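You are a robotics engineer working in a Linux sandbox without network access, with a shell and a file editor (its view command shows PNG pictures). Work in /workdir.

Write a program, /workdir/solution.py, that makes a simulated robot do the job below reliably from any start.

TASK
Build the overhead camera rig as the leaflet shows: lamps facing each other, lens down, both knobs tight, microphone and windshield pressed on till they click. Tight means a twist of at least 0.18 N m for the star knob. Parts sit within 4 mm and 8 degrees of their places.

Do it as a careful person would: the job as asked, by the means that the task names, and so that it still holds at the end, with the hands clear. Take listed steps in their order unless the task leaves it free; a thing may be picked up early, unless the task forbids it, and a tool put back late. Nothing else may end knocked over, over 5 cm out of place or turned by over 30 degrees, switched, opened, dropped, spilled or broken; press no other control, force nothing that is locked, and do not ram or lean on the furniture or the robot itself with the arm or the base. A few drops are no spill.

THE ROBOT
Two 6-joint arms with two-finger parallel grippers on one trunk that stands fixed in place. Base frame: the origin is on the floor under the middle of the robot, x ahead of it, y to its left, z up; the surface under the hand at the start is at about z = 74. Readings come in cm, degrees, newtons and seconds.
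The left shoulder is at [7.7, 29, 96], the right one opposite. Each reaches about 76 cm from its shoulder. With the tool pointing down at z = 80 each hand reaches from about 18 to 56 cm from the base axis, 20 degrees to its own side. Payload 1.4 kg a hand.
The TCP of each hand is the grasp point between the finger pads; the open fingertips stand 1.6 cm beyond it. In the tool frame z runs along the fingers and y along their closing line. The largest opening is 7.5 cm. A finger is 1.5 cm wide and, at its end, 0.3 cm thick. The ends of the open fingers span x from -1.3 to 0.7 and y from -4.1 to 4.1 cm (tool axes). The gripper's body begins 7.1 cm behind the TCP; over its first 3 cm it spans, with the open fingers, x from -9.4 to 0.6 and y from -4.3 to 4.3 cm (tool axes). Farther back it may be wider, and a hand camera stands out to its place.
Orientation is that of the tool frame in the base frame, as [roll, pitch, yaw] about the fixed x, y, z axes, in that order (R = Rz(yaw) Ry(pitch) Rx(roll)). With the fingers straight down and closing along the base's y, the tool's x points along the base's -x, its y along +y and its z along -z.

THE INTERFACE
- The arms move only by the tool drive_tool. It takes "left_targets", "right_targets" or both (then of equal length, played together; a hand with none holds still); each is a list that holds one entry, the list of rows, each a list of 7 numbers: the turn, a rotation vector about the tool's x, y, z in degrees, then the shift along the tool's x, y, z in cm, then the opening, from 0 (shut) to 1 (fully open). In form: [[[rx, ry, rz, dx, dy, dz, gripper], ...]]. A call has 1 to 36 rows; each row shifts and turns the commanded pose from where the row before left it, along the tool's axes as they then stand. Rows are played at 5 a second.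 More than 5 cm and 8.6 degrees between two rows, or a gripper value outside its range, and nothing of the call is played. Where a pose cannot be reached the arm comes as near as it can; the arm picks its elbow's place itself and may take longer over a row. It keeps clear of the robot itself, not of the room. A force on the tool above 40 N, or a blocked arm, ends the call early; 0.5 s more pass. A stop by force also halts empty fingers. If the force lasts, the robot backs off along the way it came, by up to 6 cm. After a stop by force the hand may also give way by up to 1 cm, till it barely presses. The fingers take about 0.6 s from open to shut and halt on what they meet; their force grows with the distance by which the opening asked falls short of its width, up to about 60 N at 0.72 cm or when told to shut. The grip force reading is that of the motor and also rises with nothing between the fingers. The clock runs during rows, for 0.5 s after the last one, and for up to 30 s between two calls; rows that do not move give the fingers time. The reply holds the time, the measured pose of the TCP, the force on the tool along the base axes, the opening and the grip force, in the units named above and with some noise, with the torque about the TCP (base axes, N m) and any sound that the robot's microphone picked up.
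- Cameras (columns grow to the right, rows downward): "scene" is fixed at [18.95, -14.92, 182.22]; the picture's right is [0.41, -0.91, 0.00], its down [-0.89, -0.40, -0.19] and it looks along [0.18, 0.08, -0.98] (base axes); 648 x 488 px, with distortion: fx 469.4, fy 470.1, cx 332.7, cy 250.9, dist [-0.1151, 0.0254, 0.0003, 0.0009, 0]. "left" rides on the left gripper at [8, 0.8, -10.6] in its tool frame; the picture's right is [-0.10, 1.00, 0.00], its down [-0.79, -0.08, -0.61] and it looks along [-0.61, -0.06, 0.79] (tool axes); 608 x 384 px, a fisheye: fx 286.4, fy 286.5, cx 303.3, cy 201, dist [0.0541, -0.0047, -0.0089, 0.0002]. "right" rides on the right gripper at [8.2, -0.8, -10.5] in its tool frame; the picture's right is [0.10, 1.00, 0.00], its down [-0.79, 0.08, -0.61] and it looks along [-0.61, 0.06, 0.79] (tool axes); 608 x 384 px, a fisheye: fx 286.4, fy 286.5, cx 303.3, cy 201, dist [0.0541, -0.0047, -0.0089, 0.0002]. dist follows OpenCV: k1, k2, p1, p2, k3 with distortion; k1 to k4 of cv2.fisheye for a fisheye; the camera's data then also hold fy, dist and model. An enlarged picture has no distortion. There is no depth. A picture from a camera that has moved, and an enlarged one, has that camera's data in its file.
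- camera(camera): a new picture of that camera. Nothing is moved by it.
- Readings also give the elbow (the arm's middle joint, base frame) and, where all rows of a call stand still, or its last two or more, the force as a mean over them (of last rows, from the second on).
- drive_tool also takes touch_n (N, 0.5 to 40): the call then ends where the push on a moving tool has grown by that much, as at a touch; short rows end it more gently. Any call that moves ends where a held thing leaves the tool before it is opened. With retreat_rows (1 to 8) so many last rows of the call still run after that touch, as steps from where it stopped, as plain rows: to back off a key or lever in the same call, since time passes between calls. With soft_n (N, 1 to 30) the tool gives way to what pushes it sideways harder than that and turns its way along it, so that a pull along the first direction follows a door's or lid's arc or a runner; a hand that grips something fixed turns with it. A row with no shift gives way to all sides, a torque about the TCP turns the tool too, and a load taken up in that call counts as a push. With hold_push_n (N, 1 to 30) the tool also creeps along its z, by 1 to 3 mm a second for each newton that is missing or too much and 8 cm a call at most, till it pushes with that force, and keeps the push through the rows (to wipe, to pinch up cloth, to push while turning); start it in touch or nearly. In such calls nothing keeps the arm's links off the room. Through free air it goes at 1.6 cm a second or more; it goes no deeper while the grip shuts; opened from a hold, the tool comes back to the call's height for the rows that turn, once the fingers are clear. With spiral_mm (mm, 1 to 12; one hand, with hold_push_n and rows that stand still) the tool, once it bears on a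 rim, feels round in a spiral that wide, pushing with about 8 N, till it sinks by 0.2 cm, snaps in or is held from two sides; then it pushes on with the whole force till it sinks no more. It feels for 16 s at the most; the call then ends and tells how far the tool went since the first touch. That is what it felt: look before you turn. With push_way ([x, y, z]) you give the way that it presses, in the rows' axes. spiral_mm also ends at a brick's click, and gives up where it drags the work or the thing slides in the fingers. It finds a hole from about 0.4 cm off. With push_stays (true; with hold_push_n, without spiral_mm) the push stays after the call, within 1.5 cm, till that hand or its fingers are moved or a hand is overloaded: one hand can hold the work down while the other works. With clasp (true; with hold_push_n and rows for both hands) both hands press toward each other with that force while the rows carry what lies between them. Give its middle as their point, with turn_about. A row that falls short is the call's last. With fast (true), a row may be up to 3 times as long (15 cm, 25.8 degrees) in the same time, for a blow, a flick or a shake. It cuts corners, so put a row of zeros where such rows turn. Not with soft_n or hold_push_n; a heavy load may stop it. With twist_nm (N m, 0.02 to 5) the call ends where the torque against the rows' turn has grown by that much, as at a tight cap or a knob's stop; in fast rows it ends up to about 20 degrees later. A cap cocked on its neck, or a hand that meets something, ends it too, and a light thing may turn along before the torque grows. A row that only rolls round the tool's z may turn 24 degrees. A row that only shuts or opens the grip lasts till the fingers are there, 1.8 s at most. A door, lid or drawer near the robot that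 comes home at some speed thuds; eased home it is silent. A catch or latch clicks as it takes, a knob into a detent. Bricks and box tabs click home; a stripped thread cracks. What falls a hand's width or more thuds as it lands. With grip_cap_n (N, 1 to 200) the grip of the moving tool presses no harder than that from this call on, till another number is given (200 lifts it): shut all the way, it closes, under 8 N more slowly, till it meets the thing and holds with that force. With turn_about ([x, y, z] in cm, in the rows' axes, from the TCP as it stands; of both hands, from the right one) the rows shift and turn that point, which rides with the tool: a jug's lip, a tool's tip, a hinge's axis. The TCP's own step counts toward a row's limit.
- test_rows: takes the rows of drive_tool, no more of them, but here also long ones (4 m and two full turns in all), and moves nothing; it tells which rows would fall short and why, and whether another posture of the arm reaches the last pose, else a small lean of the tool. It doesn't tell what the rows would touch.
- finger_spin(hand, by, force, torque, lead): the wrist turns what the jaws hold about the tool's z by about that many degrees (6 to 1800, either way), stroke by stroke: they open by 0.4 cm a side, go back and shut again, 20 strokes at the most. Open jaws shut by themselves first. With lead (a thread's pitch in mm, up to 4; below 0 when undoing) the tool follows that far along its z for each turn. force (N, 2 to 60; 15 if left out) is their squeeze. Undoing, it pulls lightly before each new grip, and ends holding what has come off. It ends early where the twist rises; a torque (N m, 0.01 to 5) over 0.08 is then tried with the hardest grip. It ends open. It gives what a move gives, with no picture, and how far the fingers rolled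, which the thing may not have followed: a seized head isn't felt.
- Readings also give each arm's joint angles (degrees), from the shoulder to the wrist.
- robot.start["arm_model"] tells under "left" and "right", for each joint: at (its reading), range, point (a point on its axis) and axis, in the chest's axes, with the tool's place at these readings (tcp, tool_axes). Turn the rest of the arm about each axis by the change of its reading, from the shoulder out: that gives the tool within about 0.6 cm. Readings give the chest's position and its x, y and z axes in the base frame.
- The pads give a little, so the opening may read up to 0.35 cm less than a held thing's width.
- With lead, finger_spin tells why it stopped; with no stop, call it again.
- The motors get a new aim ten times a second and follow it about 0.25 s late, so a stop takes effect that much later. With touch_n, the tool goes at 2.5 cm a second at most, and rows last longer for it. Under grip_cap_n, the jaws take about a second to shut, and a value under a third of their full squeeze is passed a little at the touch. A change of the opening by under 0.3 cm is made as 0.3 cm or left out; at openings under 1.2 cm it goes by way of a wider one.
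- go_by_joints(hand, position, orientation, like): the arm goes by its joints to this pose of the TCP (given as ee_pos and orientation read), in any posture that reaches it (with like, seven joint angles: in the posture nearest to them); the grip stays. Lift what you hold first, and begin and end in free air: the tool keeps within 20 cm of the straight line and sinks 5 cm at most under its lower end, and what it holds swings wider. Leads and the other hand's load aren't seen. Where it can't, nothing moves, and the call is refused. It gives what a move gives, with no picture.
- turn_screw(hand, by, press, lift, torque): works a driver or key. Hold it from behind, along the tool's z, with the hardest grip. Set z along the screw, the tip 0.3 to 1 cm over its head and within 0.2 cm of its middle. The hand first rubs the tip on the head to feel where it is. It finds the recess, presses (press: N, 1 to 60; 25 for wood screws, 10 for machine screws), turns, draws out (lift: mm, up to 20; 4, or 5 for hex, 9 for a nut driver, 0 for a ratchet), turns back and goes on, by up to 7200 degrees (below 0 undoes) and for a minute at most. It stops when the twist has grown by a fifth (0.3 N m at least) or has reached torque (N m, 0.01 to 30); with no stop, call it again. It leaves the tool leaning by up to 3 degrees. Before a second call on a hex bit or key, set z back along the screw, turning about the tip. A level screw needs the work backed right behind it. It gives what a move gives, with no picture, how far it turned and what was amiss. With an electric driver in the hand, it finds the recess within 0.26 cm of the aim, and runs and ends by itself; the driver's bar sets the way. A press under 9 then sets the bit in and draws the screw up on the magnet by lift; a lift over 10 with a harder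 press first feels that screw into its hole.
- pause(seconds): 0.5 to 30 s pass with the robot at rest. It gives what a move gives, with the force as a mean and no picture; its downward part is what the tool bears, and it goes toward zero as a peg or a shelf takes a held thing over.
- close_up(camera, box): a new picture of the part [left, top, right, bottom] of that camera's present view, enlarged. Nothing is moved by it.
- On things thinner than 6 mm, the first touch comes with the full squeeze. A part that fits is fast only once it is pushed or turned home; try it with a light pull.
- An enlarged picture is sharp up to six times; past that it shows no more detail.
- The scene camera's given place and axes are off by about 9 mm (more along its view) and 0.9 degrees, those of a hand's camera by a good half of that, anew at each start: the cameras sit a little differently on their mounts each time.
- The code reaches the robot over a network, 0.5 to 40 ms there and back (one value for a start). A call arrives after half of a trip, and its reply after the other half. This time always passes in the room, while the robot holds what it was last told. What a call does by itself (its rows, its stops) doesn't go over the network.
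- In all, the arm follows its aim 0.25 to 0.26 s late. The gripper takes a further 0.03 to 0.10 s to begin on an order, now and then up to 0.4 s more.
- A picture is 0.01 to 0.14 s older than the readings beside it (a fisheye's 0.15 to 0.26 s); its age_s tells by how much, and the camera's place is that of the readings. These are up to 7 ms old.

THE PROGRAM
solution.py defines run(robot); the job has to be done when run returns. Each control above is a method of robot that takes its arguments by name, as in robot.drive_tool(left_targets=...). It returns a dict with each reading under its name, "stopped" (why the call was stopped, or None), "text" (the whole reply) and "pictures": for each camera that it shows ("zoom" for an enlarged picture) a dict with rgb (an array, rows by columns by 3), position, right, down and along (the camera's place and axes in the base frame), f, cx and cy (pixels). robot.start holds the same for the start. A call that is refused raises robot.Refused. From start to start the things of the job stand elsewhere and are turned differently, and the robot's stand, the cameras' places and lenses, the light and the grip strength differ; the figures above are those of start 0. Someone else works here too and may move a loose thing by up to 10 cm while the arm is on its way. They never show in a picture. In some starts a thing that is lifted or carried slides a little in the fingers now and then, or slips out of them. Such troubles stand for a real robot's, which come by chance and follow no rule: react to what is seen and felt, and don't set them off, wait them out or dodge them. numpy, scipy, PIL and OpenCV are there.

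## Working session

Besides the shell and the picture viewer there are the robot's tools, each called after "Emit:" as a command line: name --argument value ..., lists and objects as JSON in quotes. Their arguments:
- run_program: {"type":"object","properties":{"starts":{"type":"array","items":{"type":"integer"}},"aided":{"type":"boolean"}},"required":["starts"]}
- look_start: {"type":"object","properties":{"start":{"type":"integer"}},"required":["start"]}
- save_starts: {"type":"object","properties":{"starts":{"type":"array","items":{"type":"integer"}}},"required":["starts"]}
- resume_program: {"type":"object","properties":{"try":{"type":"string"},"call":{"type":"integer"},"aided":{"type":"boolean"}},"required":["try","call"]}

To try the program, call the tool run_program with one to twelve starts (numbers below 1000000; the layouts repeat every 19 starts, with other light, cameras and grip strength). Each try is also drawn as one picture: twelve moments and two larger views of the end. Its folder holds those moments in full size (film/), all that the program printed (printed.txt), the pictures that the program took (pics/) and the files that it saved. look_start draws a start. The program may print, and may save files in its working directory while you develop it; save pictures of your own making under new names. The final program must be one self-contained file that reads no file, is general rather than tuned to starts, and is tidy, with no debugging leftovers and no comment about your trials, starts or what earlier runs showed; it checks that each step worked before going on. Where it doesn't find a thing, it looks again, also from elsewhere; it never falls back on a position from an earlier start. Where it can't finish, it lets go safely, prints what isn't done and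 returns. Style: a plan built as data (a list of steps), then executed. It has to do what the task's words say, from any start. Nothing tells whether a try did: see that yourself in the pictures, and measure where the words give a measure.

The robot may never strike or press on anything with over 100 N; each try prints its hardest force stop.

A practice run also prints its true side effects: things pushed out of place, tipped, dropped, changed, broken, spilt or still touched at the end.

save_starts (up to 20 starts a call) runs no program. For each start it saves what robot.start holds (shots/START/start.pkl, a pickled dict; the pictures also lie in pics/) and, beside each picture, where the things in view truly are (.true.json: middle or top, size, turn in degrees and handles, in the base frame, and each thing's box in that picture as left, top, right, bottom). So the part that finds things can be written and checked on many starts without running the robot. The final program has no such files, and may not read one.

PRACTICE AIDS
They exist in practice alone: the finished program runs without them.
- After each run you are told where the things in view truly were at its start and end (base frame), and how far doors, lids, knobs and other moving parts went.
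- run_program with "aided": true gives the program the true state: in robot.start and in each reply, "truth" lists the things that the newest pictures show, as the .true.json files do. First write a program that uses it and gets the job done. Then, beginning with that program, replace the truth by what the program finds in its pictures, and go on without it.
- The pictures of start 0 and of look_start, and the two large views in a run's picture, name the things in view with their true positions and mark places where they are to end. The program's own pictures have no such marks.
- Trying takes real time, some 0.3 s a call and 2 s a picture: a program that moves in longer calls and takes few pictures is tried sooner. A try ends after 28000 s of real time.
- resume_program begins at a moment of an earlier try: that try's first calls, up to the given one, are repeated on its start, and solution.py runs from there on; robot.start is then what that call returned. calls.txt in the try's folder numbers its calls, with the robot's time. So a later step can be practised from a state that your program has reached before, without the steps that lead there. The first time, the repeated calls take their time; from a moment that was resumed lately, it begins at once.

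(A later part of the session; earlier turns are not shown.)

Emit:
run_program --starts '[11,13,15,18]'

```text
start 11: the program ran to its end; ended at 473 s after 434 calls; force stops 0; side effects: none; picture: runs/026_start11/film.png
truly, at the start (base frame, cm): square post middle [64.3, 27.3, 83.0], turned -106.0 degrees; video lamp middle [40.1, 20.2, 78.0], turned -154.0 degrees; orange filter middle [53.7, -41.0, 77.5], turned -102.0 degrees; square post middle [62.5, 21.0, 83.0], turned -106.0 degrees; video lamp middle [37.3, -20.6, 78.0], turned -36.0 degrees; blue filter middle [55.1, -34.5, 77.5], turned -102.0 degrees; cross bar middle [33.7, -0.2, 74.5], turned -92.0 degrees; camera cradle middle [45.8, -37.7, 75.2], turned -91.0 degrees; little camera middle [34.9, 36.9, 75.9], turned 61.0 degrees; star knob middle [31.5, 22.5, 75.0], turned 133.0 degrees; star knob middle [66.0, 8.0, 75.0], turned 143.0 degrees; microphone middle [63.5, -28.0, 75.1], turned -155.0 degrees; windshield middle [44.1, -28.5, 75.5], turned 125.0 degrees; filter block middle [54.6, -37.8, 75.1], turned -102.0 degrees; cork candle holder middle [40.0, 66.5, 75.4], turned -90.0 degrees; cork candle holder middle [48.0, 66.5, 75.4], turned -90.0 degrees
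truly, at the end (base frame, cm): square post middle [64.3, 27.3, 83.0], turned -106.0 degrees; video lamp middle [45.9, 6.0, 79.6], turned 0.0 degrees; orange filter middle [53.6, -40.9, 77.5], turned -100.0 degrees; square post middle [62.5, 21.0, 83.0], turned -106.0 degrees; video lamp middle [45.9, -18.0, 79.6], turned -179.0 degrees; blue filter middle [45.9, -17.2, 83.2], turned -179.0 degrees; cross bar middle [33.7, -0.2, 74.5], turned -92.0 degrees; camera cradle middle [45.8, -37.7, 75.2], turned -91.0 degrees; little camera middle [34.9, 36.9, 75.9], turned 61.0 degrees; star knob middle [31.5, 22.5, 75.0], turned 133.0 degrees; star knob middle [66.0, 8.0, 75.0], turned 143.0 degrees; microphone middle [58.1, -13.0, 78.6], turned -89.0 degrees; windshield middle [58.1, -13.0, 81.3], turned -145.0 degrees; filter block middle [54.1, -37.6, 75.1], turned -100.0 degrees; white candle middle [58.0, 50.8, 78.7], turned -90.0 degrees; red candle middle [58.0, 54.4, 78.7], turned -90.0 degrees
windshield: the windshield is no longer where it was
blue filter: the blue filter does not go home
blue filter: the blue filter cannot be put there as it is held
blue filter: the blue filter cannot be put there as it is held
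blue filter: the blue filter cannot be put there as it is held
blue filter: the blue filter cannot be put there as it is held
blue filter: the blue filter cannot be put there as it is held
blue filter: the blue filter cannot be put there as it is held
blue filter: the blue filter cannot be put there as it is held
Not done: blue filter, orange filter, right post, left post, cross bar, right knob, left knob, cradle, camera

start 13: the program ran to its end; ended at 835 s after 532 calls; force stops 0; side effects: none; picture: runs/026_start13/film.png
truly, at the start (base frame, cm): square post middle [45.8, 25.0, 83.0], turned -63.0 degrees; video lamp middle [55.8, 40.0, 78.0], turned 96.0 degrees; orange filter middle [53.9, -33.6, 77.5], turned -84.0 degrees; square post middle [48.9, 19.1, 83.0], turned -63.0 degrees; video lamp middle [61.8, -30.6, 78.0], turned -163.0 degrees; blue filter middle [53.2, -27.0, 77.5], turned -84.0 degrees; cross bar middle [30.7, -11.1, 74.5], turned -88.0 degrees; camera cradle middle [37.7, -37.3, 75.2], turned 175.0 degrees; little camera middle [28.6, 14.5, 75.9], turned 116.0 degrees; star knob middle [63.8, -6.0, 75.0], turned 13.0 degrees; star knob middle [60.3, 2.2, 75.0], turned -67.0 degrees; microphone middle [43.5, -30.2, 75.1], turned -144.0 degrees; windshield middle [41.0, -44.2, 75.5], turned 34.0 degrees; rig base middle [46.5, -6.0, 76.7], turned -90.0 degrees; filter block middle [53.7, -30.3, 75.1], turned -84.0 degrees; post block middle [47.4, 22.1, 75.4], turned -63.0 degrees
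truly, at the end (base frame, cm): square post middle [45.8, 25.0, 83.0], turned -63.0 degrees; video lamp middle [55.8, 40.0, 78.0], turned 96.0 degrees; orange filter middle [53.9, -33.6, 77.5], turned -84.0 degrees; square post middle [48.9, 19.1, 83.0], turned -63.0 degrees; video lamp middle [40.9, -18.0, 79.6], turned 180.0 degrees; blue filter middle [53.2, -27.0, 77.5], turned -84.0 degrees; cross bar middle [30.7, -11.1, 74.5], turned -88.0 degrees; camera cradle middle [37.7, -37.3, 75.2], turned 175.0 degrees; little camera middle [28.6, 14.5, 75.9], turned 116.0 degrees; star knob middle [63.8, -6.0, 75.0], turned 13.0 degrees; star knob middle [60.3, 2.2, 75.0], turned -67.0 degrees; microphone middle [53.1, -13.0, 78.6], turned 127.0 degrees; windshield middle [53.1, -13.0, 81.3], turned -125.0 degrees; post block middle [47.4, 22.1, 75.4], turned -63.0 degrees; filter block middle [53.7, -30.3, 75.1], turned -84.0 degrees; white candle middle [53.0, 50.8, 78.7], turned -90.0 degrees
left lamp: the left lamp is not found
left lamp: the lamp is no longer where it was
left lamp: the left lamp is not found
left lamp: the left lamp is not found
left lamp: the lamp is no longer where it was
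left lamp: the lamp is no longer where it was
left lamp: the lamp is no longer where it was
left lamp: the lamp is no longer where it was
Not done: left lamp, blue filter, orange filter, right post, left post, cross bar, right knob, left knob, cradle, camera

start 15: the program ran to its end; ended at 509 s after 374 calls; force stops 0; side effects: none; picture: runs/026_start15/film.png
truly, at the start (base frame, cm): square post middle [42.3, 26.4, 83.0], turned -89.0 degrees; video lamp middle [54.0, 7.8, 78.0], turned 85.0 degrees; orange filter middle [54.8, -19.3, 77.5], turned -105.0 degrees; square post middle [42.4, 19.8, 83.0], turned -89.0 degrees; video lamp middle [30.8, -29.8, 78.0], turned -98.0 degrees; blue filter middle [56.5, -12.9, 77.5], turned -105.0 degrees; cross bar middle [26.0, -3.1, 74.5], turned -87.0 degrees; camera cradle middle [33.0, -41.0, 75.2], turned -52.0 degrees; little camera middle [23.3, 18.4, 75.9], turned -147.0 degrees; star knob middle [26.5, 35.0, 75.0], turned -115.0 degrees; star knob middle [51.4, 24.8, 75.0], turned -148.0 degrees; microphone middle [21.7, -29.3, 75.1], turned -121.0 degrees; windshield middle [51.1, -30.2, 75.5], turned 166.0 degrees; post block middle [42.4, 23.1, 75.4], turned -89.0 degrees; white candle middle [48.0, 55.8, 78.7], turned -90.0 degrees; rig base middle [41.5, -1.0, 76.7], turned -90.0 degrees
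truly, at the end (base frame, cm): square post middle [42.3, 26.4, 83.0], turned -89.0 degrees; video lamp middle [54.0, 7.8, 78.0], turned 85.0 degrees; orange filter middle [54.8, -19.3, 77.5], turned -105.0 degrees; square post middle [42.4, 19.8, 83.0], turned -89.0 degrees; video lamp middle [30.8, -29.8, 78.0], turned -98.0 degrees; blue filter middle [56.5, -12.9, 77.5], turned -105.0 degrees; cross bar middle [26.0, -3.1, 74.5], turned -87.0 degrees; camera cradle middle [33.0, -41.0, 75.2], turned -52.0 degrees; little camera middle [23.3, 18.4, 75.9], turned -147.0 degrees; star knob middle [26.5, 35.0, 75.0], turned -115.0 degrees; star knob middle [51.4, 24.8, 75.0], turned -148.0 degrees; microphone middle [21.7, -29.3, 75.1], turned -121.0 degrees; windshield middle [51.1, -30.2, 75.5], turned 166.0 degrees; post block middle [42.4, 23.1, 75.4], turned -89.0 degrees; white candle middle [48.0, 55.8, 78.7], turned -90.0 degrees; red candle middle [48.0, 59.4, 78.7], turned -90.0 degrees
microphone: the microphone is no longer where it was
microphone: the microphone is no longer where it was
microphone: the microphone is no longer where it was
microphone: the microphone is no longer where it was
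microphone: the microphone is no longer where it was
microphone: the microphone is no longer where it was
microphone: the microphone is no longer where it was
microphone: the microphone is no longer where it was
Not done: microphone, windshield, right lamp, left lamp, blue filter, orange filter, right post, left post, cross bar, right knob, left knob, cradle, camera

start 18: the program ran to its end; ended at 1445 s after 1293 calls; force stops 0; side effects: none; picture: runs/026_start18/film.png
truly, at the start (base frame, cm): square post middle [54.6, 17.7, 83.0], turned -70.0 degrees; video lamp middle [36.3, 17.4, 78.0], turned -2.0 degrees; orange filter middle [54.4, -38.8, 77.5], turned -101.0 degrees; square post middle [56.8, 11.5, 83.0], turned -70.0 degrees; video lamp middle [71.3, -18.3, 78.0], turned -33.0 degrees; blue filter middle [55.7, -32.3, 77.5], turned -101.0 degrees; cross bar middle [42.3, -4.6, 74.5], turned -93.0 degrees; camera cradle middle [51.8, -47.7, 75.2], turned -84.0 degrees; little camera middle [53.0, 34.3, 75.9], turned -77.0 degrees; star knob middle [47.7, 24.9, 75.0], turned 85.0 degrees; star knob middle [47.3, 19.4, 75.0], turned -96.0 degrees; microphone middle [43.2, -34.6, 75.1], turned -78.0 degrees; windshield middle [70.5, -28.8, 75.5], turned -34.0 degrees; post block middle [55.7, 14.6, 75.4], turned -70.0 degrees; filter block middle [55.2, -35.6, 75.1], turned -101.0 degrees; rig base middle [56.5, -11.0, 76.7], turned -90.0 degrees
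truly, at the end (base frame, cm): square post middle [50.9, 12.0, 84.0], turned -77.0 degrees; video lamp middle [42.4, 2.6, 77.2], turned -23.0 degrees; orange filter middle [41.8, -0.1, 75.6], turned 157.0 degrees; square post middle [51.1, -6.9, 77.5], turned -102.0 degrees; video lamp middle [49.4, -14.1, 79.6], turned -167.0 degrees; blue filter middle [49.2, -13.3, 82.6], turned -166.0 degrees; cross bar middle [47.0, 7.4, 78.4], turned -102.0 degrees; camera cradle middle [51.8, -47.7, 75.2], turned -84.0 degrees; little camera middle [52.8, 34.9, 75.9], turned -93.0 degrees; star knob middle [37.4, 48.0, 75.0], turned -88.0 degrees; star knob middle [42.7, -5.0, 78.5], turned 83.0 degrees; microphone middle [60.1, -6.5, 78.6], turned -135.0 degrees; windshield middle [60.1, -6.5, 81.3], turned -147.0 degrees; filter block middle [55.1, -35.5, 75.1], turned -101.0 degrees; post block middle [54.7, 26.2, 75.4], turned -84.0 degrees; white candle middle [63.0, 45.8, 78.7], turned -90.0 degrees
right knob: the star knob does not go into its seat
right knob: row 1 steps farther than a row can; nothing moved
right knob: the star knob is not seen in the hand
right knob: the arm does not get there
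right knob: the arm was stopped: stopped in row 6 (left hand): the arm was blocked (forearm on something outside); the commanded pose is now the measured one
right knob: the star knob cannot be put there as it is held
right knob: the arm was stopped: stopped in row 13 (left hand): the arm was blocked (forearm on something outside); the commanded pose is now the measured one
right knob: the star knob cannot be put there as it is held
Not done: right knob, left knob, cradle, camera
```

```bash
cd /workdir && W=220 dev/lg 026_start11 "locate|lookout|>>" | sed -n '/== blue/,$p' | head -70
```

```text
[364 399s] == blue filter
[368 408s]    measure blue filter [0.84 0.75 0.88] moved [-0.02  0.04 -0.    0.38 -0.11  0.36] right [-0.   -0.01 -0.02  0.01  0.07  0.01]
[368 408s]    leg right 2.76 width 0.3 lean 5.34 5.0 hold [-0.03  0.    5.9 ] via None
[372 412s]    measure blue filter [0.69 0.68 0.73] moved [ 0.05  0.05 -0.01 -0.34 -0.74  0.03] right [-0.03 -0.01  0.1  -0.06 -0.19 -0.08]
[374 416s]    shut 0.24 for 0.3
[375 418s]    best pose 1.29
[381 424s]    measure blue filter [0.82 0.83 0.97] moved [-0.2   0.02  0.94 -0.06  0.27  0.34] left [-0.01  0.13 -0.02  0.4   0.1   0.01] right [ 0.02 -0.13  0.04 -0.19  0.06 -0.02]
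[386 427s]    measure blue filter [0.81 0.85 0.94] moved [ 0.02 -0.    0.    0.02 -0.09 -0.1 ] left [-0.    0.04  0.03  0.09 -0.01  0.02] right [-0.03 -0.01 -0.01 -0.04 -0.04  0.01]
[386 427s]    line up 0.9 [-0.01  0.01  5.    0.02 -0.15  0.28] [ 0.04  0.    0.04  0.09 -0.03 -0.13]
[388 430s]      at [ 0.01 -0.06  3.25 -0.18 -0.09  0.02] [-0.1 -1.3  0.6]
[392 430s]    measure blue filter [0.75 0.84 0.94] moved [-0.01 -0.    0.   -0.04  0.04 -0.02] left [ 0.01 -0.05 -0.01 -0.08 -0.05  0.02] right [ 0.01  0.03 -0.02  0.06 -0.04 -0.06]
[392 430s]      at [-0.01 -0.02  3.26 -0.31 -0.05  0.25] [-0.1 -1.3  0.6]
[393 432s]      sink 1.0 [ 0.03 -0.02  2.81 -0.   -0.19  0.18] [0.3 1.  2.8]
[394 433s]      sink 1.0 [-0.    0.02  2.35 -0.02 -0.39 -0.02] [ 0.  -0.4  3.2]
[395 434s]      sink 1.0 [-0.    0.01  1.99 -0.03 -0.5  -0.12] [0.4 0.3 3. ]
[396 435s]      sink 1.0 [-0.   -0.01  1.64 -0.03 -0.4  -0.12] [ 0.2 -0.3  3. ]
[397 436s]      sink 1.0 [-0.01 -0.02  1.12  0.09 -0.1  -0.12] [-0.4 -0.4  2.5]
[398 437s]      sink 1.0 [ 0.02 -0.01  0.62 -0.02 -0.29 -0.02] [1.8 0.7 3.8]
[399 438s]      sink 1.0 [ 0.07 -0.03  0.62 -0.02 -0.34 -0.12] [3.  1.2 7.5]
[400 439s]      sink 3.4 [ 0.02  0.02  0.6   0.   -0.25  0.08] [-1.2 -0.6  4.6]
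[401 441s]      sink 6.76 [ 0.04 -0.03  0.58  0.03 -0.33  0.08] [-2.  -0.6  8.6]
[402 442s]      sink 9 [ 0.1  -0.08  0.59 -0.04 -0.39 -0.03] [ 1.2  0.7 12.2]
[407 443s]    measure blue filter [0.65 0.78 0.9 ] moved [ 0.04 -0.01 -0.02 -0.17 -0.2  -0.22] left [ 0.01 -0.01  0.01 -0.06 -0.05 -0.01] right [ 0.02  0.1  -0.02  0.01  0.09 -0.1 ]
[407 443s]    sunk [ 0.01 -0.04  0.63  0.01 -0.3  -0.5 ] 0
[408 445s]      sink 1.0 [ 0.01  0.02  0.61  0.03 -0.36 -0.2 ] [-1.1  0.2  4.4]
[409 446s]      sink 3.4 [ 0.02 -0.    0.6   0.15 -0.37  0.  ] [-2.  -0.5  4.5]
[410 447s]      sink 6.76 [ 0.08 -0.02  0.59  0.11 -0.45 -0.  ] [1.1 0.5 9.6]
[411 449s]      sink 11.46 [ 0.11  0.03  0.6   0.1  -0.38 -0.01] [-2.3 -0.5 12.4]
[412 450s]      sink 11.7 [ 0.11  0.04  0.6   0.12 -0.38 -0.01] [-1.7  0.6 12.9]
[417 451s]    measure blue filter [0.65 0.79 0.93] moved [ 0.   -0.   -0.02 -0.05  0.04  0.03] left [ 0.   -0.   -0.   -0.01 -0.02  0.  ] right [ 0.01  0.01 -0.01  0.03 -0.02  0.03]
[417 451s]    sunk [ 0.   -0.04  0.63 -0.02 -0.14 -0.17] 0
[418 453s]      sink 1.0 [ 0.05  0.01  0.61  0.   -0.22 -0.17] [0.4 0.  5.6]
[419 454s]      sink 3.4 [ 0.04  0.    0.59  0.02 -0.05 -0.08] [-2.3 -0.3  4.4]
[420 455s]      sink 6.76 [ 0.11  0.04  0.63 -0.04 -0.15  0.02] [ 3.1  0.7 11.3]
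[421 457s]      sink 11.46 [ 0.1   0.    0.59  0.08 -0.22  0.02] [-1.5 -0.2 12.1]
[422 458s]      sink 11.7 [ 0.11  0.01  0.59  0.08 -0.23  0.02] [-2.1  0.  13.9]
[427 459s]    measure blue filter [0.67 0.79 0.93] moved [ 0.    0.    0.    0.05 -0.01 -0.09] left [ 0.   -0.    0.   -0.01 -0.   -0.  ] right [ 0.02 -0.02 -0.01  0.03  0.01 -0.04]
[427 459s]    sunk [-0.   -0.03  0.63 -0.   -0.02 -0.18] 0
[427 459s]      at [-0.   -0.03  0.63 -0.   -0.02 -0.18] [-1.8  1.2  0.1]
[428 462s] MISHAP the blue filter does not go home
[430 464s]    best pose inf
[430 464s] MISHAP the blue filter cannot be put there as it is held
[430 464s]    best pose inf
[430 464s]    best pose inf
[430 464s] MISHAP the blue filter cannot be put there as it is held
[430 464s]    best pose inf
[430 464s] MISHAP the blue filter cannot be put there as it is held
[430 464s]    best pose inf
[430 464s]    best pose inf
[430 464s] MISHAP the blue filter cannot be put there as it is held
[430 464s]    best pose inf
[430 464s] MISHAP the blue filter cannot be put there as it is held
[430 464s]    best pose inf
[430 464s]    best pose inf
[430 464s] MISHAP the blue filter cannot be put there as it is held
[430 464s]    best pose inf
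[430 464s] MISHAP the blue filter cannot be put there as it is held
[430 464s]    best pose inf
```

```bash
cd /workdir && W=220 dev/lg 026_start15 "locate|>>" | head -60
```

```text
[60 44s] left 9 [-0.67  0.06  0.22 -0.12 -0.07  0.45 -1.24 -0.29 -0.43  0.16 -1.12 -1.24  0.    0.07  0.08  0.26  0.62 -0.   -0.05 -0.32 -0.54 -0.53  0.25 -0.37] [0.08 0.2  0.18 0.17 0.13 0.18]
[60 44s] right 9 [ 0.67 -0.06  0.23  0.14 -0.38  0.34  0.94 -0.18 -0.33 -0.25 -0.19  1.36  0.    0.07  0.08  0.22  0.64  0.    0.6   0.21  0.48  0.04  0.28 -0.47] [0.11 0.3  0.25 0.26 0.19 0.15]
[60 44s] rig [41.26 -0.17] 1.36
[60 44s] post block [41.7  23.95] 0.41
[60 44s] post [41.76 20.63] 0.7
[60 44s] post [41.54 27.26] 0.65
[60 44s] filter block [ 55.88 -15.06] 0.43
[60 44s] blue filter [ 56.62 -11.88] 0.72
[60 44s] orange filter [ 55.11 -18.23] 0.67
[60 44s] cradle [ 33.85 -40.39] 0.32
[60 44s] windshield [ 53.54 -29.48] 0.56
[60 44s] cross bar [25.95 -2.63] 0.64
[60 44s] lamp [ 31.32 -29.22] 0.65
[60 44s] lamp [53.58  8.81] 0.54
[60 44s] camera [22.83 18.77] 0.67
[60 44s] star knob [25.51 35.43] 0.46
[60 44s] star knob [ 23.25 -27.24] 0.4
[60 44s] microphone [62.44  7.72] 0.15
[60 44s] == microphone
[60 44s]    lookout left 510 0.98 1.0 26.36
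[63 78s]    measure microphone [0.21 0.81] moved [-0.06  1.8   0.55 28.54  0.02  3.48] left [ 0.   -0.02 -0.01 -0.05 -0.02 -0.04]
[65 78s]    measure microphone [0.27 0.81] moved [ -0.06   0.27   0.48 -10.73   0.04  -1.31] left [-0.01 -0.04  0.03  0.02 -0.04 -0.05]
[65 78s] MISHAP the microphone is no longer where it was
[104 125s] microphone [ 53.09 -57.1 ] 0.14
[104 125s]    lookout right 525 0.9 1.0 30.56
[107 144s]    measure microphone [0.18 0.  ] moved [-0.01 -0.54  0.04 -6.57  0.02 -0.81] right [-0.05  0.02 -0.01 -0.04 -0.07 -0.01]
[109 144s]    measure microphone [0.2 0. ] moved [ 0.04 -0.49 -0.33 -6.46 -0.01 -0.8 ] right [-0.08  0.03  0.01 -0.06 -0.12 -0.02]
[109 144s] MISHAP the microphone is no longer where it was
[148 190s] microphone [ 32.37 -30.36] 0.23
[148 190s]    lookout right 535 1.19 1.0 24.64
[151 202s]    measure microphone [0.31 0.7 ] moved [ 0.19 -0.01  0.   -0.    0.01  1.14] right [ 0.   -0.   -0.03  0.02  0.02 -0.  ]
[153 202s]    measure microphone [0.29 0.68] moved [ -0.21   2.55   1.5   74.05  74.64 -65.5 ] right [-0.02  0.   -0.04 -0.08  0.15  0.06]
[153 202s] MISHAP the microphone is no longer where it was
[192 247s] microphone [60.85 11.75] 0.15
[192 247s]    lookout left 492 1.02 1.0 26.62
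[195 263s]    measure microphone [0.19 0.  ] moved [-0.05  0.41  0.44  4.69  0.03  0.58] left [-0.02 -0.06 -0.04  0.04 -0.03  0.04]
[197 263s]    measure microphone [0.21 0.  ] moved [ -0.68   0.31   5.5  170.77   0.    20.99] left [-0.02 -0.03 -0.06  0.02 -0.04  0.04]
[197 263s] MISHAP the microphone is no longer where it was
[236 309s] microphone [ 29.87 -29.27] 0.17
[236 309s]    lookout right 552 1.32 1.0 22.3
[239 321s]    measure microphone [0.2  0.78] moved [  1.15   0.41   2.95 -16.51 -95.94  14.61] right [-0.01 -0.02 -0.05  0.04  0.04 -0.03]
[241 321s]    measure microphone [0.35 0.81] moved [ -0.64   1.5    5.18 162.73   0.01  19.97] right [-0.   -0.02 -0.02  0.    0.04 -0.02]
[241 321s] MISHAP the microphone is no longer where it was
[280 368s] microphone [ 71.13 -56.77] 0.14
[280 368s]    lookout right 493 0.83 1.0 30.68
[283 385s]    measure microphone [0.14 0.  ] moved [-0.02  0.27  0.18 -0.31  0.01 -0.04] right [-0.05  0.01 -0.02 -0.03 -0.05 -0.02]
[285 385s]    measure microphone [0.22 0.  ] moved [ -0.62   1.01   5.07 173.44   0.    21.32] right [-0.08  0.1  -0.03 -0.14 -0.08 -0.01]
[285 385s] MISHAP the microphone is no longer where it was
[324 431s] microphone [ 75.69 -56.7 ] 0.16
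[324 431s]    lookout right 491 0.76 1.0 32.84
[327 444s]    measure microphone [0.18 0.  ] moved [ 0.01  0.23 -0.04  5.42  0.04  0.67] right [-0.09  0.06 -0.04 -0.13 -0.1  -0.01]
[329 444s]    measure microphone [0.22 0.  ] moved [  -0.64    1.      5.23 -178.34   -0.    -21.9 ] right [ 0.1  -0.08  0.07  0.15  0.12 -0.  ]
[329 444s] MISHAP the microphone is no longer where it was
[368 490s] microphone [52.92 10.47] 0.25
[368 490s]    lookout left 504 0.95 1.0 27.1
[371 501s]    measure microphone [0.3  0.81] moved [  0.    -1.7    0.   -34.51   0.03  -4.24] left [ 0.   -0.02  0.03  0.05 -0.01 -0.01]
[373 501s]    measure microphone [0.35 0.83] moved [  0.02  -1.5   -0.17 -32.08  -0.1   -3.91] left [-0.01  0.01  0.07  0.25 -0.01  0.03]
[373 501s] MISHAP the microphone is no longer where it was
```

```bash
cd /workdir && W=200 dev/lg 026_start18 "lookout" | sed -n '/== right knob/,$p' | grep -v "     at " | head -130
```

```text
[726 717s] == right knob
[729 724s]    locate left 0.89 [ 0.13 -0.03 -0.13 -0.06 -0.1   0.12]
[730 724s]    measure star knob [0.53 0.79] moved [-0.15  0.23  0.01 -0.01 -0.01 -3.37] left [ 0.05  0.14  0.2   0.34 -0.1  -0.01]
[732 724s]    measure star knob [0.63 0.69] moved [ -0.13  -0.06   0.02  -0.04  -0.05 -58.83] left [ 0.04  0.19  0.37  0.5   0.   -0.08]
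[732 724s]    leg right 4.74 width 3.2 lean 45.03 45.0 hold [-0.28  0.    1.91] via None
[736 734s]    locate right 0.91 [ 0.09 -0.02 -0.05 -0.21 -0.16 -0.28]
[737 734s]    measure star knob [0.63 0.83] moved [ 0.19 -0.2   0.02 -0.03 -0.05  0.51] right [ 0.12 -0.09  0.17  0.28  0.04 -0.48]
[739 734s]    measure star knob [0.66 0.83] moved [-0.09 -0.16  0.01  0.07 -0.03 60.85] right [ 0.05 -0.02  0.03  0.08  0.06 -0.17]
[741 741s]    shut 2.71 for 3.2
[742 742s]    best pose 1.69
[745 752s]    locate left 0.88 [ 0.08  0.13 -0.26  0.21 -0.12 -0.36]
[747 752s]    locate right 0.89 [ 0.   -0.06  0.05 -0.22  0.01  0.08]
[748 752s]    measure star knob [0.69 0.73 0.85 0.81] moved [ 0.18 -0.   -0.06 -0.27 -1.73  1.73] left [ 0.03 -0.09  0.12 -0.22 -0.12 -0.07] right [-0.1   0.04  0.01  0.07  0.22 -0.04]
[754 755s]    measure star knob [0.7  0.77 0.9  0.83] moved [-0.   -0.02 -0.01 -1.84  0.48  0.42] left [-0.03 -0.02  0.05 -0.02  0.04 -0.04] right [-0.03 -0.06 -0.04  0.27  0.01  0.11]
[754 755s]    line up 0.9 [-0.01  0.04  1.78 -0.19 -0.24  0.31] [-0.02 -0.19  0.03 -1.68  0.46  0.12]
[761 759s]    measure star knob [0.73 0.76 0.88 0.83] moved [ 0.03 -0.   -0.   -0.02 -0.33  0.35] left [ 0.02  0.02  0.02  0.04 -0.07 -0.05] right [ 0.06  0.07 -0.03 -0.02 -0.01 -0.01]
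[761 759s]    line up 0.6 [0.04 0.06 1.38 0.19 0.09 0.31] [-0.04  0.11 -0.01 -0.09 -0.41  0.45]
[789 788s]    measure star knob [0.71 0.74 0.88 0.82] moved [-0.01  0.    0.01  0.12 -0.37 -0.05] left [ 0.01 -0.   -0.02  0.01 -0.05  0.01] right [ 0.01  0.05  0.03 -0.12 -0.01 -0.07]
[789 788s]    line up 0.9 [ 0.08  0.09  1.95 -0.12 -0.19  0.06] [ 0.    0.07 -0.02  0.13 -0.42  0.09]
[817 817s]    measure star knob [0.72 0.76 0.85 0.82] moved [ 0.02  0.   -0.01 -0.24  0.08  0.77] left [-0.03 -0.01  0.02 -0.01  0.09  0.04] right [-0.01 -0.09  0.01  0.11  0.01  0.01]
[817 817s]    line up 0.9 [-0.09  0.02  1.95 -0.03 -0.21 -0.22] [ 0.03 -0.18 -0.02 -0.15  0.13  0.66]
[822 818s]    measure star knob [0.7  0.75 0.85 0.83] moved [ 0.04  0.01 -0.02  0.65  0.51  0.36] left [ 0.01  0.01  0.01  0.01 -0.   -0.02] right [-0.01  0.   -0.05  0.04 -0.08  0.01]
[822 818s]    line up 0.6 [-0.12  0.02  1.33 -0.11  0.02  0.11] [0.01 0.01 0.02 0.63 0.41 0.29]
[850 847s]    measure star knob [0.72 0.75 0.88 0.82] moved [-0.03 -0.    0.02 -0.2  -0.39  0.17] left [ 0.02  0.   -0.01  0.03 -0.07 -0.02] right [ 0.04  0.14  0.01 -0.24  0.07 -0.08]
[850 847s]    line up 0.9 [-0.13 -0.04  1.82  0.1  -0.02 -0.14] [-0.04  0.21 -0.01 -0.26 -0.33  0.47]
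[856 850s]    measure star knob [0.7  0.75 0.89 0.85] moved [-0.01  0.    0.   -0.79 -0.61  0.75] left [ 0.01  0.02 -0.   -0.02  0.   -0.03] right [-0.05 -0.12 -0.02  0.21 -0.08  0.12]
[856 850s]    line up 0.6 [ 0.    0.14  1.42 -0.1   0.14  0.63] [-0.01 -0.16  0.05 -0.75 -0.76  0.47]
[861 852s]    measure star knob [0.75 0.75 0.85 0.84] moved [-0.03 -0.01  0.01  0.34  0.65 -1.11] left [-0.    0.01  0.01  0.03 -0.01  0.01] right [ 0.02  0.13 -0.01 -0.15 -0.   -0.15]
[861 852s]    line up 0.6 [-0.07 -0.15  1.31  0.03  0.21 -0.35] [-0.03  0.15  0.02  0.26  0.67 -0.88]
[890 882s]    measure star knob [0.69 0.75 0.84 0.83] moved [-0.04  0.    0.02  0.56  0.05 -0.22] left [-0.05 -0.02  0.04 -0.01  0.11  0.03] right [-0.   -0.11  0.02  0.26  0.06  0.13]
[890 882s]    line up 0.9 [-0.02 -0.12  1.75  0.02  0.19 -0.34] [-0.04 -0.24 -0.01  0.73  0.1  -0.55]
[895 884s]    measure star knob [0.72 0.76 0.87 0.85] moved [ 0.04  0.01 -0.01  0.43 -0.01  0.59] left [ 0.    0.01  0.02  0.04 -0.01 -0.02] right [ 0.03 -0.01  0.01  0.02  0.01  0.04]
[895 884s]    line up 0.6 [ 0.05  0.02  1.62 -0.1  -0.23 -0.05] [ 0.02  0.02 -0.04  0.39 -0.    0.57]
[922 912s]    measure star knob [0.71 0.77 0.89 0.84] moved [ 0.04 -0.   -0.02  0.64  0.14 -0.69] left [ 0.01  0.03  0.02  0.13 -0.03 -0.02] right [-0.04  0.16 -0.04 -0.21 -0.   -0.09]
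[922 912s]    line up 0.9 [-0.01  0.09  1.76  0.16 -0.12  0.49] [ 0.06  0.26  0.04  0.49  0.1  -0.4 ]
[927 914s]    measure star knob [0.72 0.77 0.91 0.84] moved [-0.02  0.01  0.01  0.44  0.07 -0.4 ] left [-0.01  0.01  0.01  0.01  0.01 -0.01] right [-0.01  0.03 -0.   -0.02 -0.02 -0.03]
[927 914s]    line up 0.6 [ 0.06 -0.08  1.69 -0.14 -0.17  0.13] [-0.02  0.01  0.01  0.58  0.   -0.37]
[951 943s] MISHAP the star knob does not go into its seat
[951 943s]    best pose 1.57
[955 952s]    locate left 0.96 [-0.08  0.08 -0.06 -0.07  0.   -0.32]
[957 952s]    locate right 0.89 [ 0.   -0.08  0.08 -0.39 -0.06  0.06]
[958 952s]    measure star knob [0.67 0.74 0.91 0.9 ] moved [ 0.67 -0.01 -0.21  1.    1.64  0.  ] left [-0.03  0.07  0.13  0.34 -0.04  0.16] right [-0.11  0.09 -0.1   0.22  0.19 -0.12]
[964 956s]    measure star knob [0.65 0.74 0.89 0.9 ] moved [ 0.03 -0.03 -0.01 -0.52  0.2  -2.6 ] left [-0.07  0.04 -0.02  0.02 -0.05  0.01] right [ 0.02 -0.05  0.02  0.1   0.08  0.03]
[964 956s]    line up 0.9 [-0.03 -0.09  1.78 -0.3  -0.36 -0.34] [-0.   -0.11 -0.04 -0.4   0.28 -2.72]
[970 959s]    measure star knob [0.65 0.76 0.9  0.91] moved [-0.03 -0.03  0.   -0.44  0.21 -1.93] left [-0.03  0.01 -0.01  0.01  0.08  0.03] right [-0.03  0.04  0.01 -0.05  0.08 -0.06]
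[970 959s]    line up 0.6 [ 0.05  0.01  1.45  0.25 -0.16  0.04] [ 0.02  0.03  0.01 -0.48  0.4  -1.84]
[975 960s]    measure star knob [0.64 0.76 0.9  0.91] moved [ 0.01 -0.01 -0.   -0.38  0.1   0.1 ] left [-0.01  0.02 -0.    0.02  0.03  0.  ] right [-0.04 -0.01 -0.01 -0.01 -0.06  0.01]
[975 960s]    line up 0.6 [-0.03  0.08  1.38 -0.26  0.18  0.11] [ 0.04 -0.    0.02 -0.37  0.08  0.07]
[1003 990s]    measure star knob [0.6  0.74 0.9  0.9 ] moved [ 0.03  0.01  0.    0.13 -0.25 -0.81] left [ 0.02  0.01 -0.01  0.   -0.03 -0.03] right [ 0.06 -0.06 -0.   -0.05  0.03  0.01]
[1003 990s]    line up 0.9 [ 0.06 -0.    1.78 -0.   -0.11 -0.09] [-0.04 -0.06 -0.05  0.21 -0.29 -0.8 ]
[1030 1018s]    measure star knob [0.65 0.74 0.89 0.91] moved [ 0.01 -0.01 -0.    0.15 -0.17  0.43] left [ 0.01 -0.01  0.    0.01 -0.01 -0.02] right [-0.06  0.02 -0.04  0.08  0.01 -0.  ]
[1030 1018s]    line up 0.9 [ 0.13 -0.02  1.89  0.09 -0.53  0.16] [ 0.03  0.1   0.07 -0.16 -0.09  0.57]
[1035 1020s]    measure star knob [0.65 0.77 0.89 0.92] moved [ 0.01  0.    0.   -0.12 -0.08 -0.32] left [ 0.02  0.   -0.01 -0.01 -0.04 -0.02] right [ 0.02 -0.12 -0.03  0.08 -0.01  0.06]
[1035 1020s]    line up 0.6 [ 0.09  0.03  1.68 -0.1  -0.2  -0.16] [-0.02 -0.13 -0.   -0.1  -0.08 -0.38]
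[1040 1022s]    measure star knob [0.65 0.74 0.9  0.91] moved [-0.02 -0.    0.    0.13  0.2   0.17] left [-0.02  0.02 -0.01  0.03  0.04  0.05] right [-0.03  0.13  0.04 -0.12  0.01 -0.04]
[1040 1022s]    line up 0.6 [ 0.08 -0.    1.59  0.23 -0.49  0.38] [ 0.05  0.16 -0.    0.12  0.26  0.3 ]
[1070 1053s]    measure star knob [0.64 0.74 0.9  0.9 ] moved [ 0.02  0.   -0.   -0.26 -0.2  -0.1 ] left [-0.   -0.01  0.   -0.01 -0.01 -0.  ] right [ 0.02  0.04  0.02 -0.04  0.01  0.  ]
[1070 1053s]    line up 0.9 [-0.    0.18  1.78  0.   -0.34  0.33] [-0.03 -0.01 -0.04 -0.05 -0.29 -0.58]
[1099 1084s]    measure star knob [0.64 0.77 0.9  0.9 ] moved [ 0.    0.01 -0.    0.15  0.09  0.05] left [ 0.03  0.03  0.02  0.08 -0.03 -0.06] right [ 0.05 -0.17 -0.03  0.12  0.03  0.09]
[1099 1084s]    line up 0.9 [-0.04 -0.07  1.64  0.01  0.16 -0.18] [-0.08 -0.23 -0.02  0.26  0.02 -0.01]
[1104 1086s]    measure star knob [0.62 0.76 0.9  0.91] moved [-0.01 -0.01 -0.   -0.16  0.17 -0.51] left [-0.01 -0.01 -0.   -0.01  0.01  0.02] right [ 0.01 -0.03 -0.02  0.03  0.09  0.  ]
[1104 1086s]    line up 0.6 [ 0.03 -0.08  1.49  0.06 -0.02  0.  ] [-0.01 -0.03  0.   -0.23  0.3  -0.48]
[1123 1105s]    measure star knob [0.62 0.81 0.91 0.9 ] moved [-0.01  0.    0.   -0.03 -0.23  1.16] left [-0.01  0.    0.    0.03  0.01  0.05] right [-0.02  0.01 -0.02  0.04 -0.04  0.07]
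[1124 1109s]    swing -95 45 120
[1125 1113s]      stroke 94.5 [ -0.03   0.     0.59  -0.48   0.07 -94.5 ] [-0.07 -0.01  0.03] 2.69
[1131 1127s]      stroke 214.61 [  0.06  -0.31   0.96  -1.05  -0.51 -94.96] [-0.17 -0.04  0.02] 2.71
[1137 1142s]      stroke 334.51 [  0.05  -0.27   0.89  -0.86  -0.53 -94.94] [-0.13 -0.04  0.03] 2.71
[1142 1155s]      stroke 454.57 [ -0.01  -0.32   0.84  -1.06  -0.49 -94.88] [-0.14  0.03  0.02] 2.71
[1147 1169s]      stroke 574.51 [ -0.03  -0.35   0.81  -1.05  -0.32 -94.93] [-0.1  -0.01  0.02] 2.71
[1153 1184s]      stroke 694.29 [ -0.08  -0.25   0.75  -1.05  -0.43 -94.6 ] [-0.08  0.07  0.07] 2.71
[1158 1197s]      stroke 814.37 [ -0.11  -0.27   0.63  -0.96  -0.56 -94.86] [-0.08  0.06  0.04] 2.71
[1163 1210s]      stroke 934.29 [ -0.01  -0.32   0.62  -0.7   -0.47 -94.89] [-0.15 -0.02  0.06] 2.71
[1168 1224s]      stroke 1054.21 [  0.03  -0.24   0.36  -0.66  -0.15 -94.81] [-0.13 -0.06  0.03] 2.73
[1173 1238s]      stroke 1174.14 [ -0.05  -0.26   0.37  -0.88  -0.26 -94.7 ] [-0.03  0.09  0.02] 2.74
[1179 1252s]      stroke 1293.83 [ -0.05  -0.19   0.53  -0.7   -0.08 -94.68] [-0.11  0.05  0.02] 2.72
[1184 1266s]      stroke 1413.61 [  0.07  -0.29   0.58  -0.73  -0.29 -94.78] [-0.15 -0.02  0.  ] 2.71
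[1190 1281s]      stroke 1533.6 [  0.04  -0.29   0.53  -0.93  -0.43 -94.88] [-0.15 -0.04  0.02] 2.71
[1196 1295s]      stroke 1653.22 [ -0.02  -0.26   0.3   -0.91  -0.4  -94.63] [-0.15 -0.06  0.01] 2.72
[1202 1310s]      stroke 1773.47 [ -0.02  -0.27   0.32  -0.72  -0.28 -95.11] [-0.18 -0.04  0.03] 2.73
[1207 1324s]      stroke 1893.29 [ -0.05  -0.29   0.38  -1.    -0.51 -94.73] [-0.1   0.    0.01] 2.71
[1211 1332s] MISHAP row 1 steps farther than a row can; nothing moved
[1212 1334s]    best pose 1.48
[1213 1338s]    >> heard: thud, thud | stopped in row 11 (right hand): the held thing left the tool; the commanded pose is now the measured one
[1213 1338s]    best pose 1.97
[1215 1345s] MISHAP the star knob is not seen in the hand
[1219 1352s]    locate left 0.3 [ 0.01  0.4  -0.05 -0.42  0.09  0.07]
[1220 1352s]    measure star knob [0.71 0.28] moved [ 0.35  0.78  0.02 -0.05 -0.01  0.46] left [ 0.25  0.3   0.75 -0.5   0.16 -0.23]
[1220 1352s]    leg left 8.97 width 3.2 lean 5.03 5.0 hold [-0.03  0.    2.  ] via [36. 12. 74.]
[1223 1356s]    locate left 0.39 [ 0.34 -0.03  0.23 -0.29  0.57  0.15]
[1224 1356s]    measure star knob [0.78 0.23] moved [-0.7  -0.28  0.02 -0.05  0.01 -0.71] left [ 0.03  0.01  0.74 -0.03  0.06  0.  ]
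[1229 1362s]    shut 2.69 for 3.2
[1230 1364s]    best pose 1.12
[1234 1370s] MISHAP the arm does not get there
[1234 1370s]    best pose 1.12
[1236 1373s]    locate left 0.0 [-0.  0.  0. -0.  0. -0.]
[1237 1373s]    measure star knob [0.8 0. ] moved [ 0.    0.03  0.1   0.92 -1.04  0.11] left [0. 0. 0. 0. 0. 0.]
[1244 1383s]    locate left 0.0 [ 0.  0.  0. -0.  0. -0.]
[1245 1383s]    measure star knob [0.73 0.  ] moved [ 0.28 -0.32  0.02 -0.02  0.04 -0.03] left [ 0.06 -0.76  0.86  0.14  0.07  0.07]
[1245 1383s]    leg left 8.95 width 3.2 lean 5.03 5.0 hold [0.03 0.   2.01] via [36. 12. 74.]
[1248 1386s]    locate left 0.0 [ 0.  0.  0. -0. -0. -0.]
[1249 1386s]    measure star knob [0.75 0.  ] moved [ 0.02  0.17  0.01 -0.02 -0.01  0.29] left [-0.06 -0.03  0.93 -0.11  0.42  0.15]
[1252 1391s]    shut 2.69 for 3.2
[1253 1392s]    best pose 1.11
[1254 1396s]    >> the left forearm leant on something, up to 6 N
[1255 1396s]    locate left 0.18 [-0.04 -0.05 -0.2   0.87 -0.26 -0.17]
[1256 1396s]    measure star knob [0.74 0.08] moved [-0.1   0.01  0.05 -0.19 -0.08 -0.32] left [-0.    0.04 -0.   -0.    0.01 -0.03]
[1257 1398s]    >> the left forearm leant on something, up to 12 N
[1258 1400s]    >> the left forearm leant on something, up to 22 N | stopped in row 6 (left hand): the arm was blocked (forearm on something outside); the commanded pose is now the measured one
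[1258 1400s] MISHAP the arm was stopped: stopped in row 6 (left hand): the arm was blocked (forearm on something outside); the commanded pose is now the measured one
[1258 1400s]    best pose inf
[1258 1400s] MISHAP the star knob cannot be put there as it is held
[1258 1400s]    best pose 1.28
[1260 1403s]    locate left 0.26 [-0.05 -0.11 -0.14  0.25 -0.27  0.04]
[1261 1403s]    measure star knob [0.73 0.17] moved [-0.    0.   -0.    0.06  0.13  0.06] left [-0.03 -0.07 -0.12  0.25 -0.26  0.01]
[1271 1417s]    locate left 0.0 [-0.  0.  0.  0. -0. -0.]
[1272 1417s]    measure star knob [0.7 0. ] moved [ 0.05  0.15  0.02 -0.06  0.    8.55] left [ 0.05 -0.73  0.83  0.13  0.04  0.06]
[1272 1417s]    leg left 8.95 width 3.2 lean 5.05 5.0 hold [0.03 0.   2.01] via [36. 12. 74.]
[1275 1421s]    locate left 0.0 [ 0.  0.  0. -0.  0.  0.]
[1276 1421s]    measure star knob [0.75 0.  ] moved [ 0.07  0.    0.02 -0.   -0.01  0.11] left [-0.07 -0.02  0.98 -0.17  0.44  0.16]
[1278 1424s]    shut 2.68 for 3.2
[1279 1426s]    best pose 1.11
[1280 1429s]    >> the left forearm leant on something, up to 15 N | stopped in row 13 (left hand): the arm was blocked (forearm on something outside); the commanded pose is now the measured one
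[1280 1429s] MISHAP the arm was stopped: stopped in row 13 (left hand): the arm was blocked (forearm on something outside); the commanded pose is now the measured one
[1280 1429s]    best pose inf
[1280 1429s] MISHAP the star knob cannot be put there as it is held
[1280 1429s]    best pose 1.1
[1282 1432s]    locate left 0.3 [-0.17 -0.01 -0.24  0.1  -0.4   0.04]
[1283 1432s]    measure star knob [0.75 0.02] moved [-0.23  0.01 -0.21  0.11  0.22 -0.17] left [ 0.01 -0.01  0.01 -0.03  0.04  0.03]
```

```bash
cd /workdir && W=160 dev/lg 026_start13 "locate|>>|sink|line up|  at " | grep -v -E "measure (micro|wind)" | head -70
```

```text
[59 44s] left 8 [ 0.49  0.14  0.44 -0.05 -1.04 -0.33  0.93  0.15  0.55 -0.94  0.07  0.1   0.    0.06  0.07  0.19  0.62 -0.    0.01  0.22  0.49 -0.44 -0.02  0.12
[59 44s] right 9 [-0.49 -0.14  0.21  0.01 -0.64 -0.48 -1.34 -0.19  0.07  0.05 -2.77 -1.92  0.    0.08  0.08  0.22  0.55 -0.    0.64  0.13 -0.32 -0.32 -0.08 -0.1
[59 44s] rig [46.03 -6.73] -1.16
[59 44s] post block [47.54 21.27] 0.5
[59 44s] post [46.14 24.18] 0.76
[59 44s] post [48.98 18.28] 0.75
[59 44s] filter block [ 52.86 -31.24] 0.4
[59 44s] blue filter [ 52.6  -27.97] 0.8
[59 44s] orange filter [ 53.25 -34.58] 0.73
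[59 44s] cradle [ 36.71 -37.85] 0.53
[59 44s] windshield [ 41.31 -44.28] 0.65
[59 44s] cross bar [ 30.22 -11.59] 0.69
[59 44s] lamp [ 60.78 -31.7 ] 0.59
 0.1  0.13 0.11 0.11 0.12 0.09 0.11 0.19 0.12 0.12 0.14 0.14 0.14 0.18 0.13 0.06 0.16 0.1  0.1  0.2  0.14 0.09 0.09 0.08 0.12 0.16 0.12 0.13 0.2  0.13 0.17 0.19
 0.19 0.14 0.16]
 0.09 0.07 0.08 0.19 0.1  0.1  0.12 0.19 0.12 0.11 0.13 0.12 0.09 0.18 0.15 0.08 0.13 0.12 0.12 0.16 0.15 0.08 0.11 0.08 0.16 0.21 0.1  0.14 0.22 0.16 0.15 0.15
 0.12 0.14 0.17]
[59 44s] lamp None 0
[59 44s] camera [28.69 14.08] 0.62
[59 44s] star knob [63.07 -7.05] 0.49
[59 44s] star knob [59.99  1.15] 0.46
[59 44s] microphone [ 45.08 -29.29] 0.53
[59 44s] == microphone
[59 44s]    lookout right 581 1.23 1.0 23.85
[62 76s]    leg right 7.23 width 1.4 lean 42.05 55.0 hold [1.1  0.   5.48] via None
[71 89s]    shut 1.23 for 1.4
[72 90s]    best pose 1.75
[73 95s]    lookout left 575 0.5 1.0 47.4
[111 123s] == windshield
[112 128s]    lookout right 569 1.21 1.0 23.3
[115 132s]    leg right 4.04 width 3.0 lean 25.09 65.0 hold [-0.67  0.    1.77] via None
[122 140s]    shut 2.86 for 3.0
[123 142s]    best pose 1.69
[124 147s]    lookout left 587 1.16 1.0 29.12
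[149 169s] == right lamp
[150 174s]    lookout right 592 1.29 1.0 20.9
[153 177s]    measure lamp [0.83 0.83] moved [ 0.18  0.05 -0.    0.12  0.21  1.56] right [ 0.04 -0.07 -0.16  0.32 -0.06 -0.05]
[153 177s]    leg right 3.2 width 1.9 lean 24.77 25.0 hold [-0.17 -0.35  8.5 ] via None
[157 181s]    measure lamp [0.8  0.82] moved [ 0.05  0.02 -0.01  0.08 -0.02 -0.04] right [-0.04 -0.04 -0.2   0.23 -0.24 -0.19]
[159 184s]    shut 1.83 for 1.9
[160 186s]    best pose 0.83
[161 189s]    lookout left 580 1.0 1.0 32.77
[166 192s]    measure lamp [0.89 0.93] moved [ 0.01  0.17  0.02  1.51 -0.02  0.27] left [0.   0.1  0.17 0.18 0.06 0.22] right [-0.01 -0.02 -0.04  0.09  0.18  0.
[171 195s]    measure lamp [0.89 0.91] moved [ 0.01  0.   -0.01 -0.01  0.05  0.  ] left [ 0.03  0.03 -0.02  0.04 -0.07  0.02] right [-0.   -0.01 -0.   -0.06  0.
[179 200s]    measure lamp [0.87 0.94] moved [ 0.01 -0.01  0.   -0.1  -0.1  -0.04] left [ 0.02 -0.    0.   -0.01 -0.04  0.05] right [-0.02  0.06 -0.1   0.04 -0.
[190 209s]    measure lamp [0.81 0.93] moved [-0.02 -0.02  0.   -0.17  0.12 -0.01] left [ 0.01 -0.01 -0.01 -0.   -0.01  0.03] right [ 0.06 -0.04  0.15  0.08  0.
[190 209s]    sunk [ 0.06  0.03  0.09  0.09  0.21 -0.17] 0
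[196 213s]    measure lamp [0.87 0.94] moved [ 0.02 -0.   -0.08  0.08 -0.05 -0.03] left [-0.    0.02  0.09 -0.01 -0.03  0.08] right [-0.01 -0.04 -0.01 -0.09  0.
[196 213s]    seated [ 0.07  0.02  0.01  0.17  0.16 -0.2 ]
[196 213s] == left lamp
 0.19 0.12 0.11 0.21 0.13 0.08 0.12 0.19 0.09 0.08 0.16 0.15 0.14 0.12 0.16 0.12 0.11 0.12 0.11 0.18 0.13 0.15 0.15 0.13 0.13 0.18 0.13 0.08 0.17 0.16 0.17 0.09
 0.14 0.1  0.2 ]
[236 260s] lamp None 0
[236 260s] MISHAP the left lamp is not found
 0.11 0.13 0.08 0.13 0.11 0.08 0.12 0.2  0.12 0.14 0.13 0.13 0.11 0.28 0.1  0.05 0.11 0.13 0.11 0.18 0.11 0.09 0.11 0.07 0.12 0.27 0.13 0.12 0.19 0.12 0.11 0.13
 0.15 0.12 0.2 ]
 0.19 0.17 0.11 0.18 0.09 0.1  0.18 0.25 0.08 0.08 0.15 0.09 0.08 0.15 0.14 0.08 0.12 0.08 0.09 0.18 0.07 0.11 0.08 0.09 0.17 0.27 0.08 0.09 0.19 0.17 0.13 0.15
 0.13 0.14 0.22]
 0.11 0.11 0.09 0.15 0.11 0.12 0.14 0.2  0.1  0.11 0.11 0.13 0.11 0.23 0.15 0.09 0.11 0.13 0.14 0.16 0.11 0.1  0.1  0.08 0.15 0.26 0.16 0.12 0.16 0.12 0.14 0.14
 0.13 0.11 0.16]
 0.09 0.11 0.08 0.12 0.09 0.08 0.12 0.21 0.12 0.13 0.14 0.12 0.12 0.28 0.11 0.07 0.12 0.12 0.1  0.18 0.11 0.09 0.09 0.09 0.11 0.27 0.15 0.13 0.18 0.14 0.12 0.14
 0.15 0.13 0.19]
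 0.12 0.1  0.07 0.11 0.13 0.09 0.1  0.21 0.11 0.13 0.16 0.16 0.14 0.27 0.17 0.08 0.15 0.16 0.17 0.19 0.11 0.1  0.09 0.09 0.16 0.25 0.14 0.15 0.15 0.11 0.18 0.14
 0.11 0.11 0.17]
 0.11 0.13 0.15 0.13 0.14 0.13 0.12 0.18 0.12 0.17 0.16 0.12 0.14 0.24 0.14 0.1  0.16 0.12 0.13 0.17 0.11 0.09 0.13 0.1  0.22 0.25 0.14 0.16 0.2  0.16 0.17 0.14
 0.16 0.11 0.22]
[274 320s] lamp [21.22 15.39] 0.18
[274 320s]    lookout left 349 1.33 1.0 22.16
[277 353s]    measure lamp [0.24 0.56] moved [ -1.25  -1.67  -0.96 -17.07   2.97 -89.08] left [ 0.03  0.01 -0.04 -0.02  0.01  0.03]
 0.05 0.11 0.07 0.06 0.15 0.07 0.07 0.14 0.07 0.09 0.13 0.1  0.09 0.19 0.09 0.08 0.2  0.1  0.08 0.12 0.08 0.06 0.16 0.08 0.12 0.21 0.08 0.09 0.21 0.14 0.12 0.26
```

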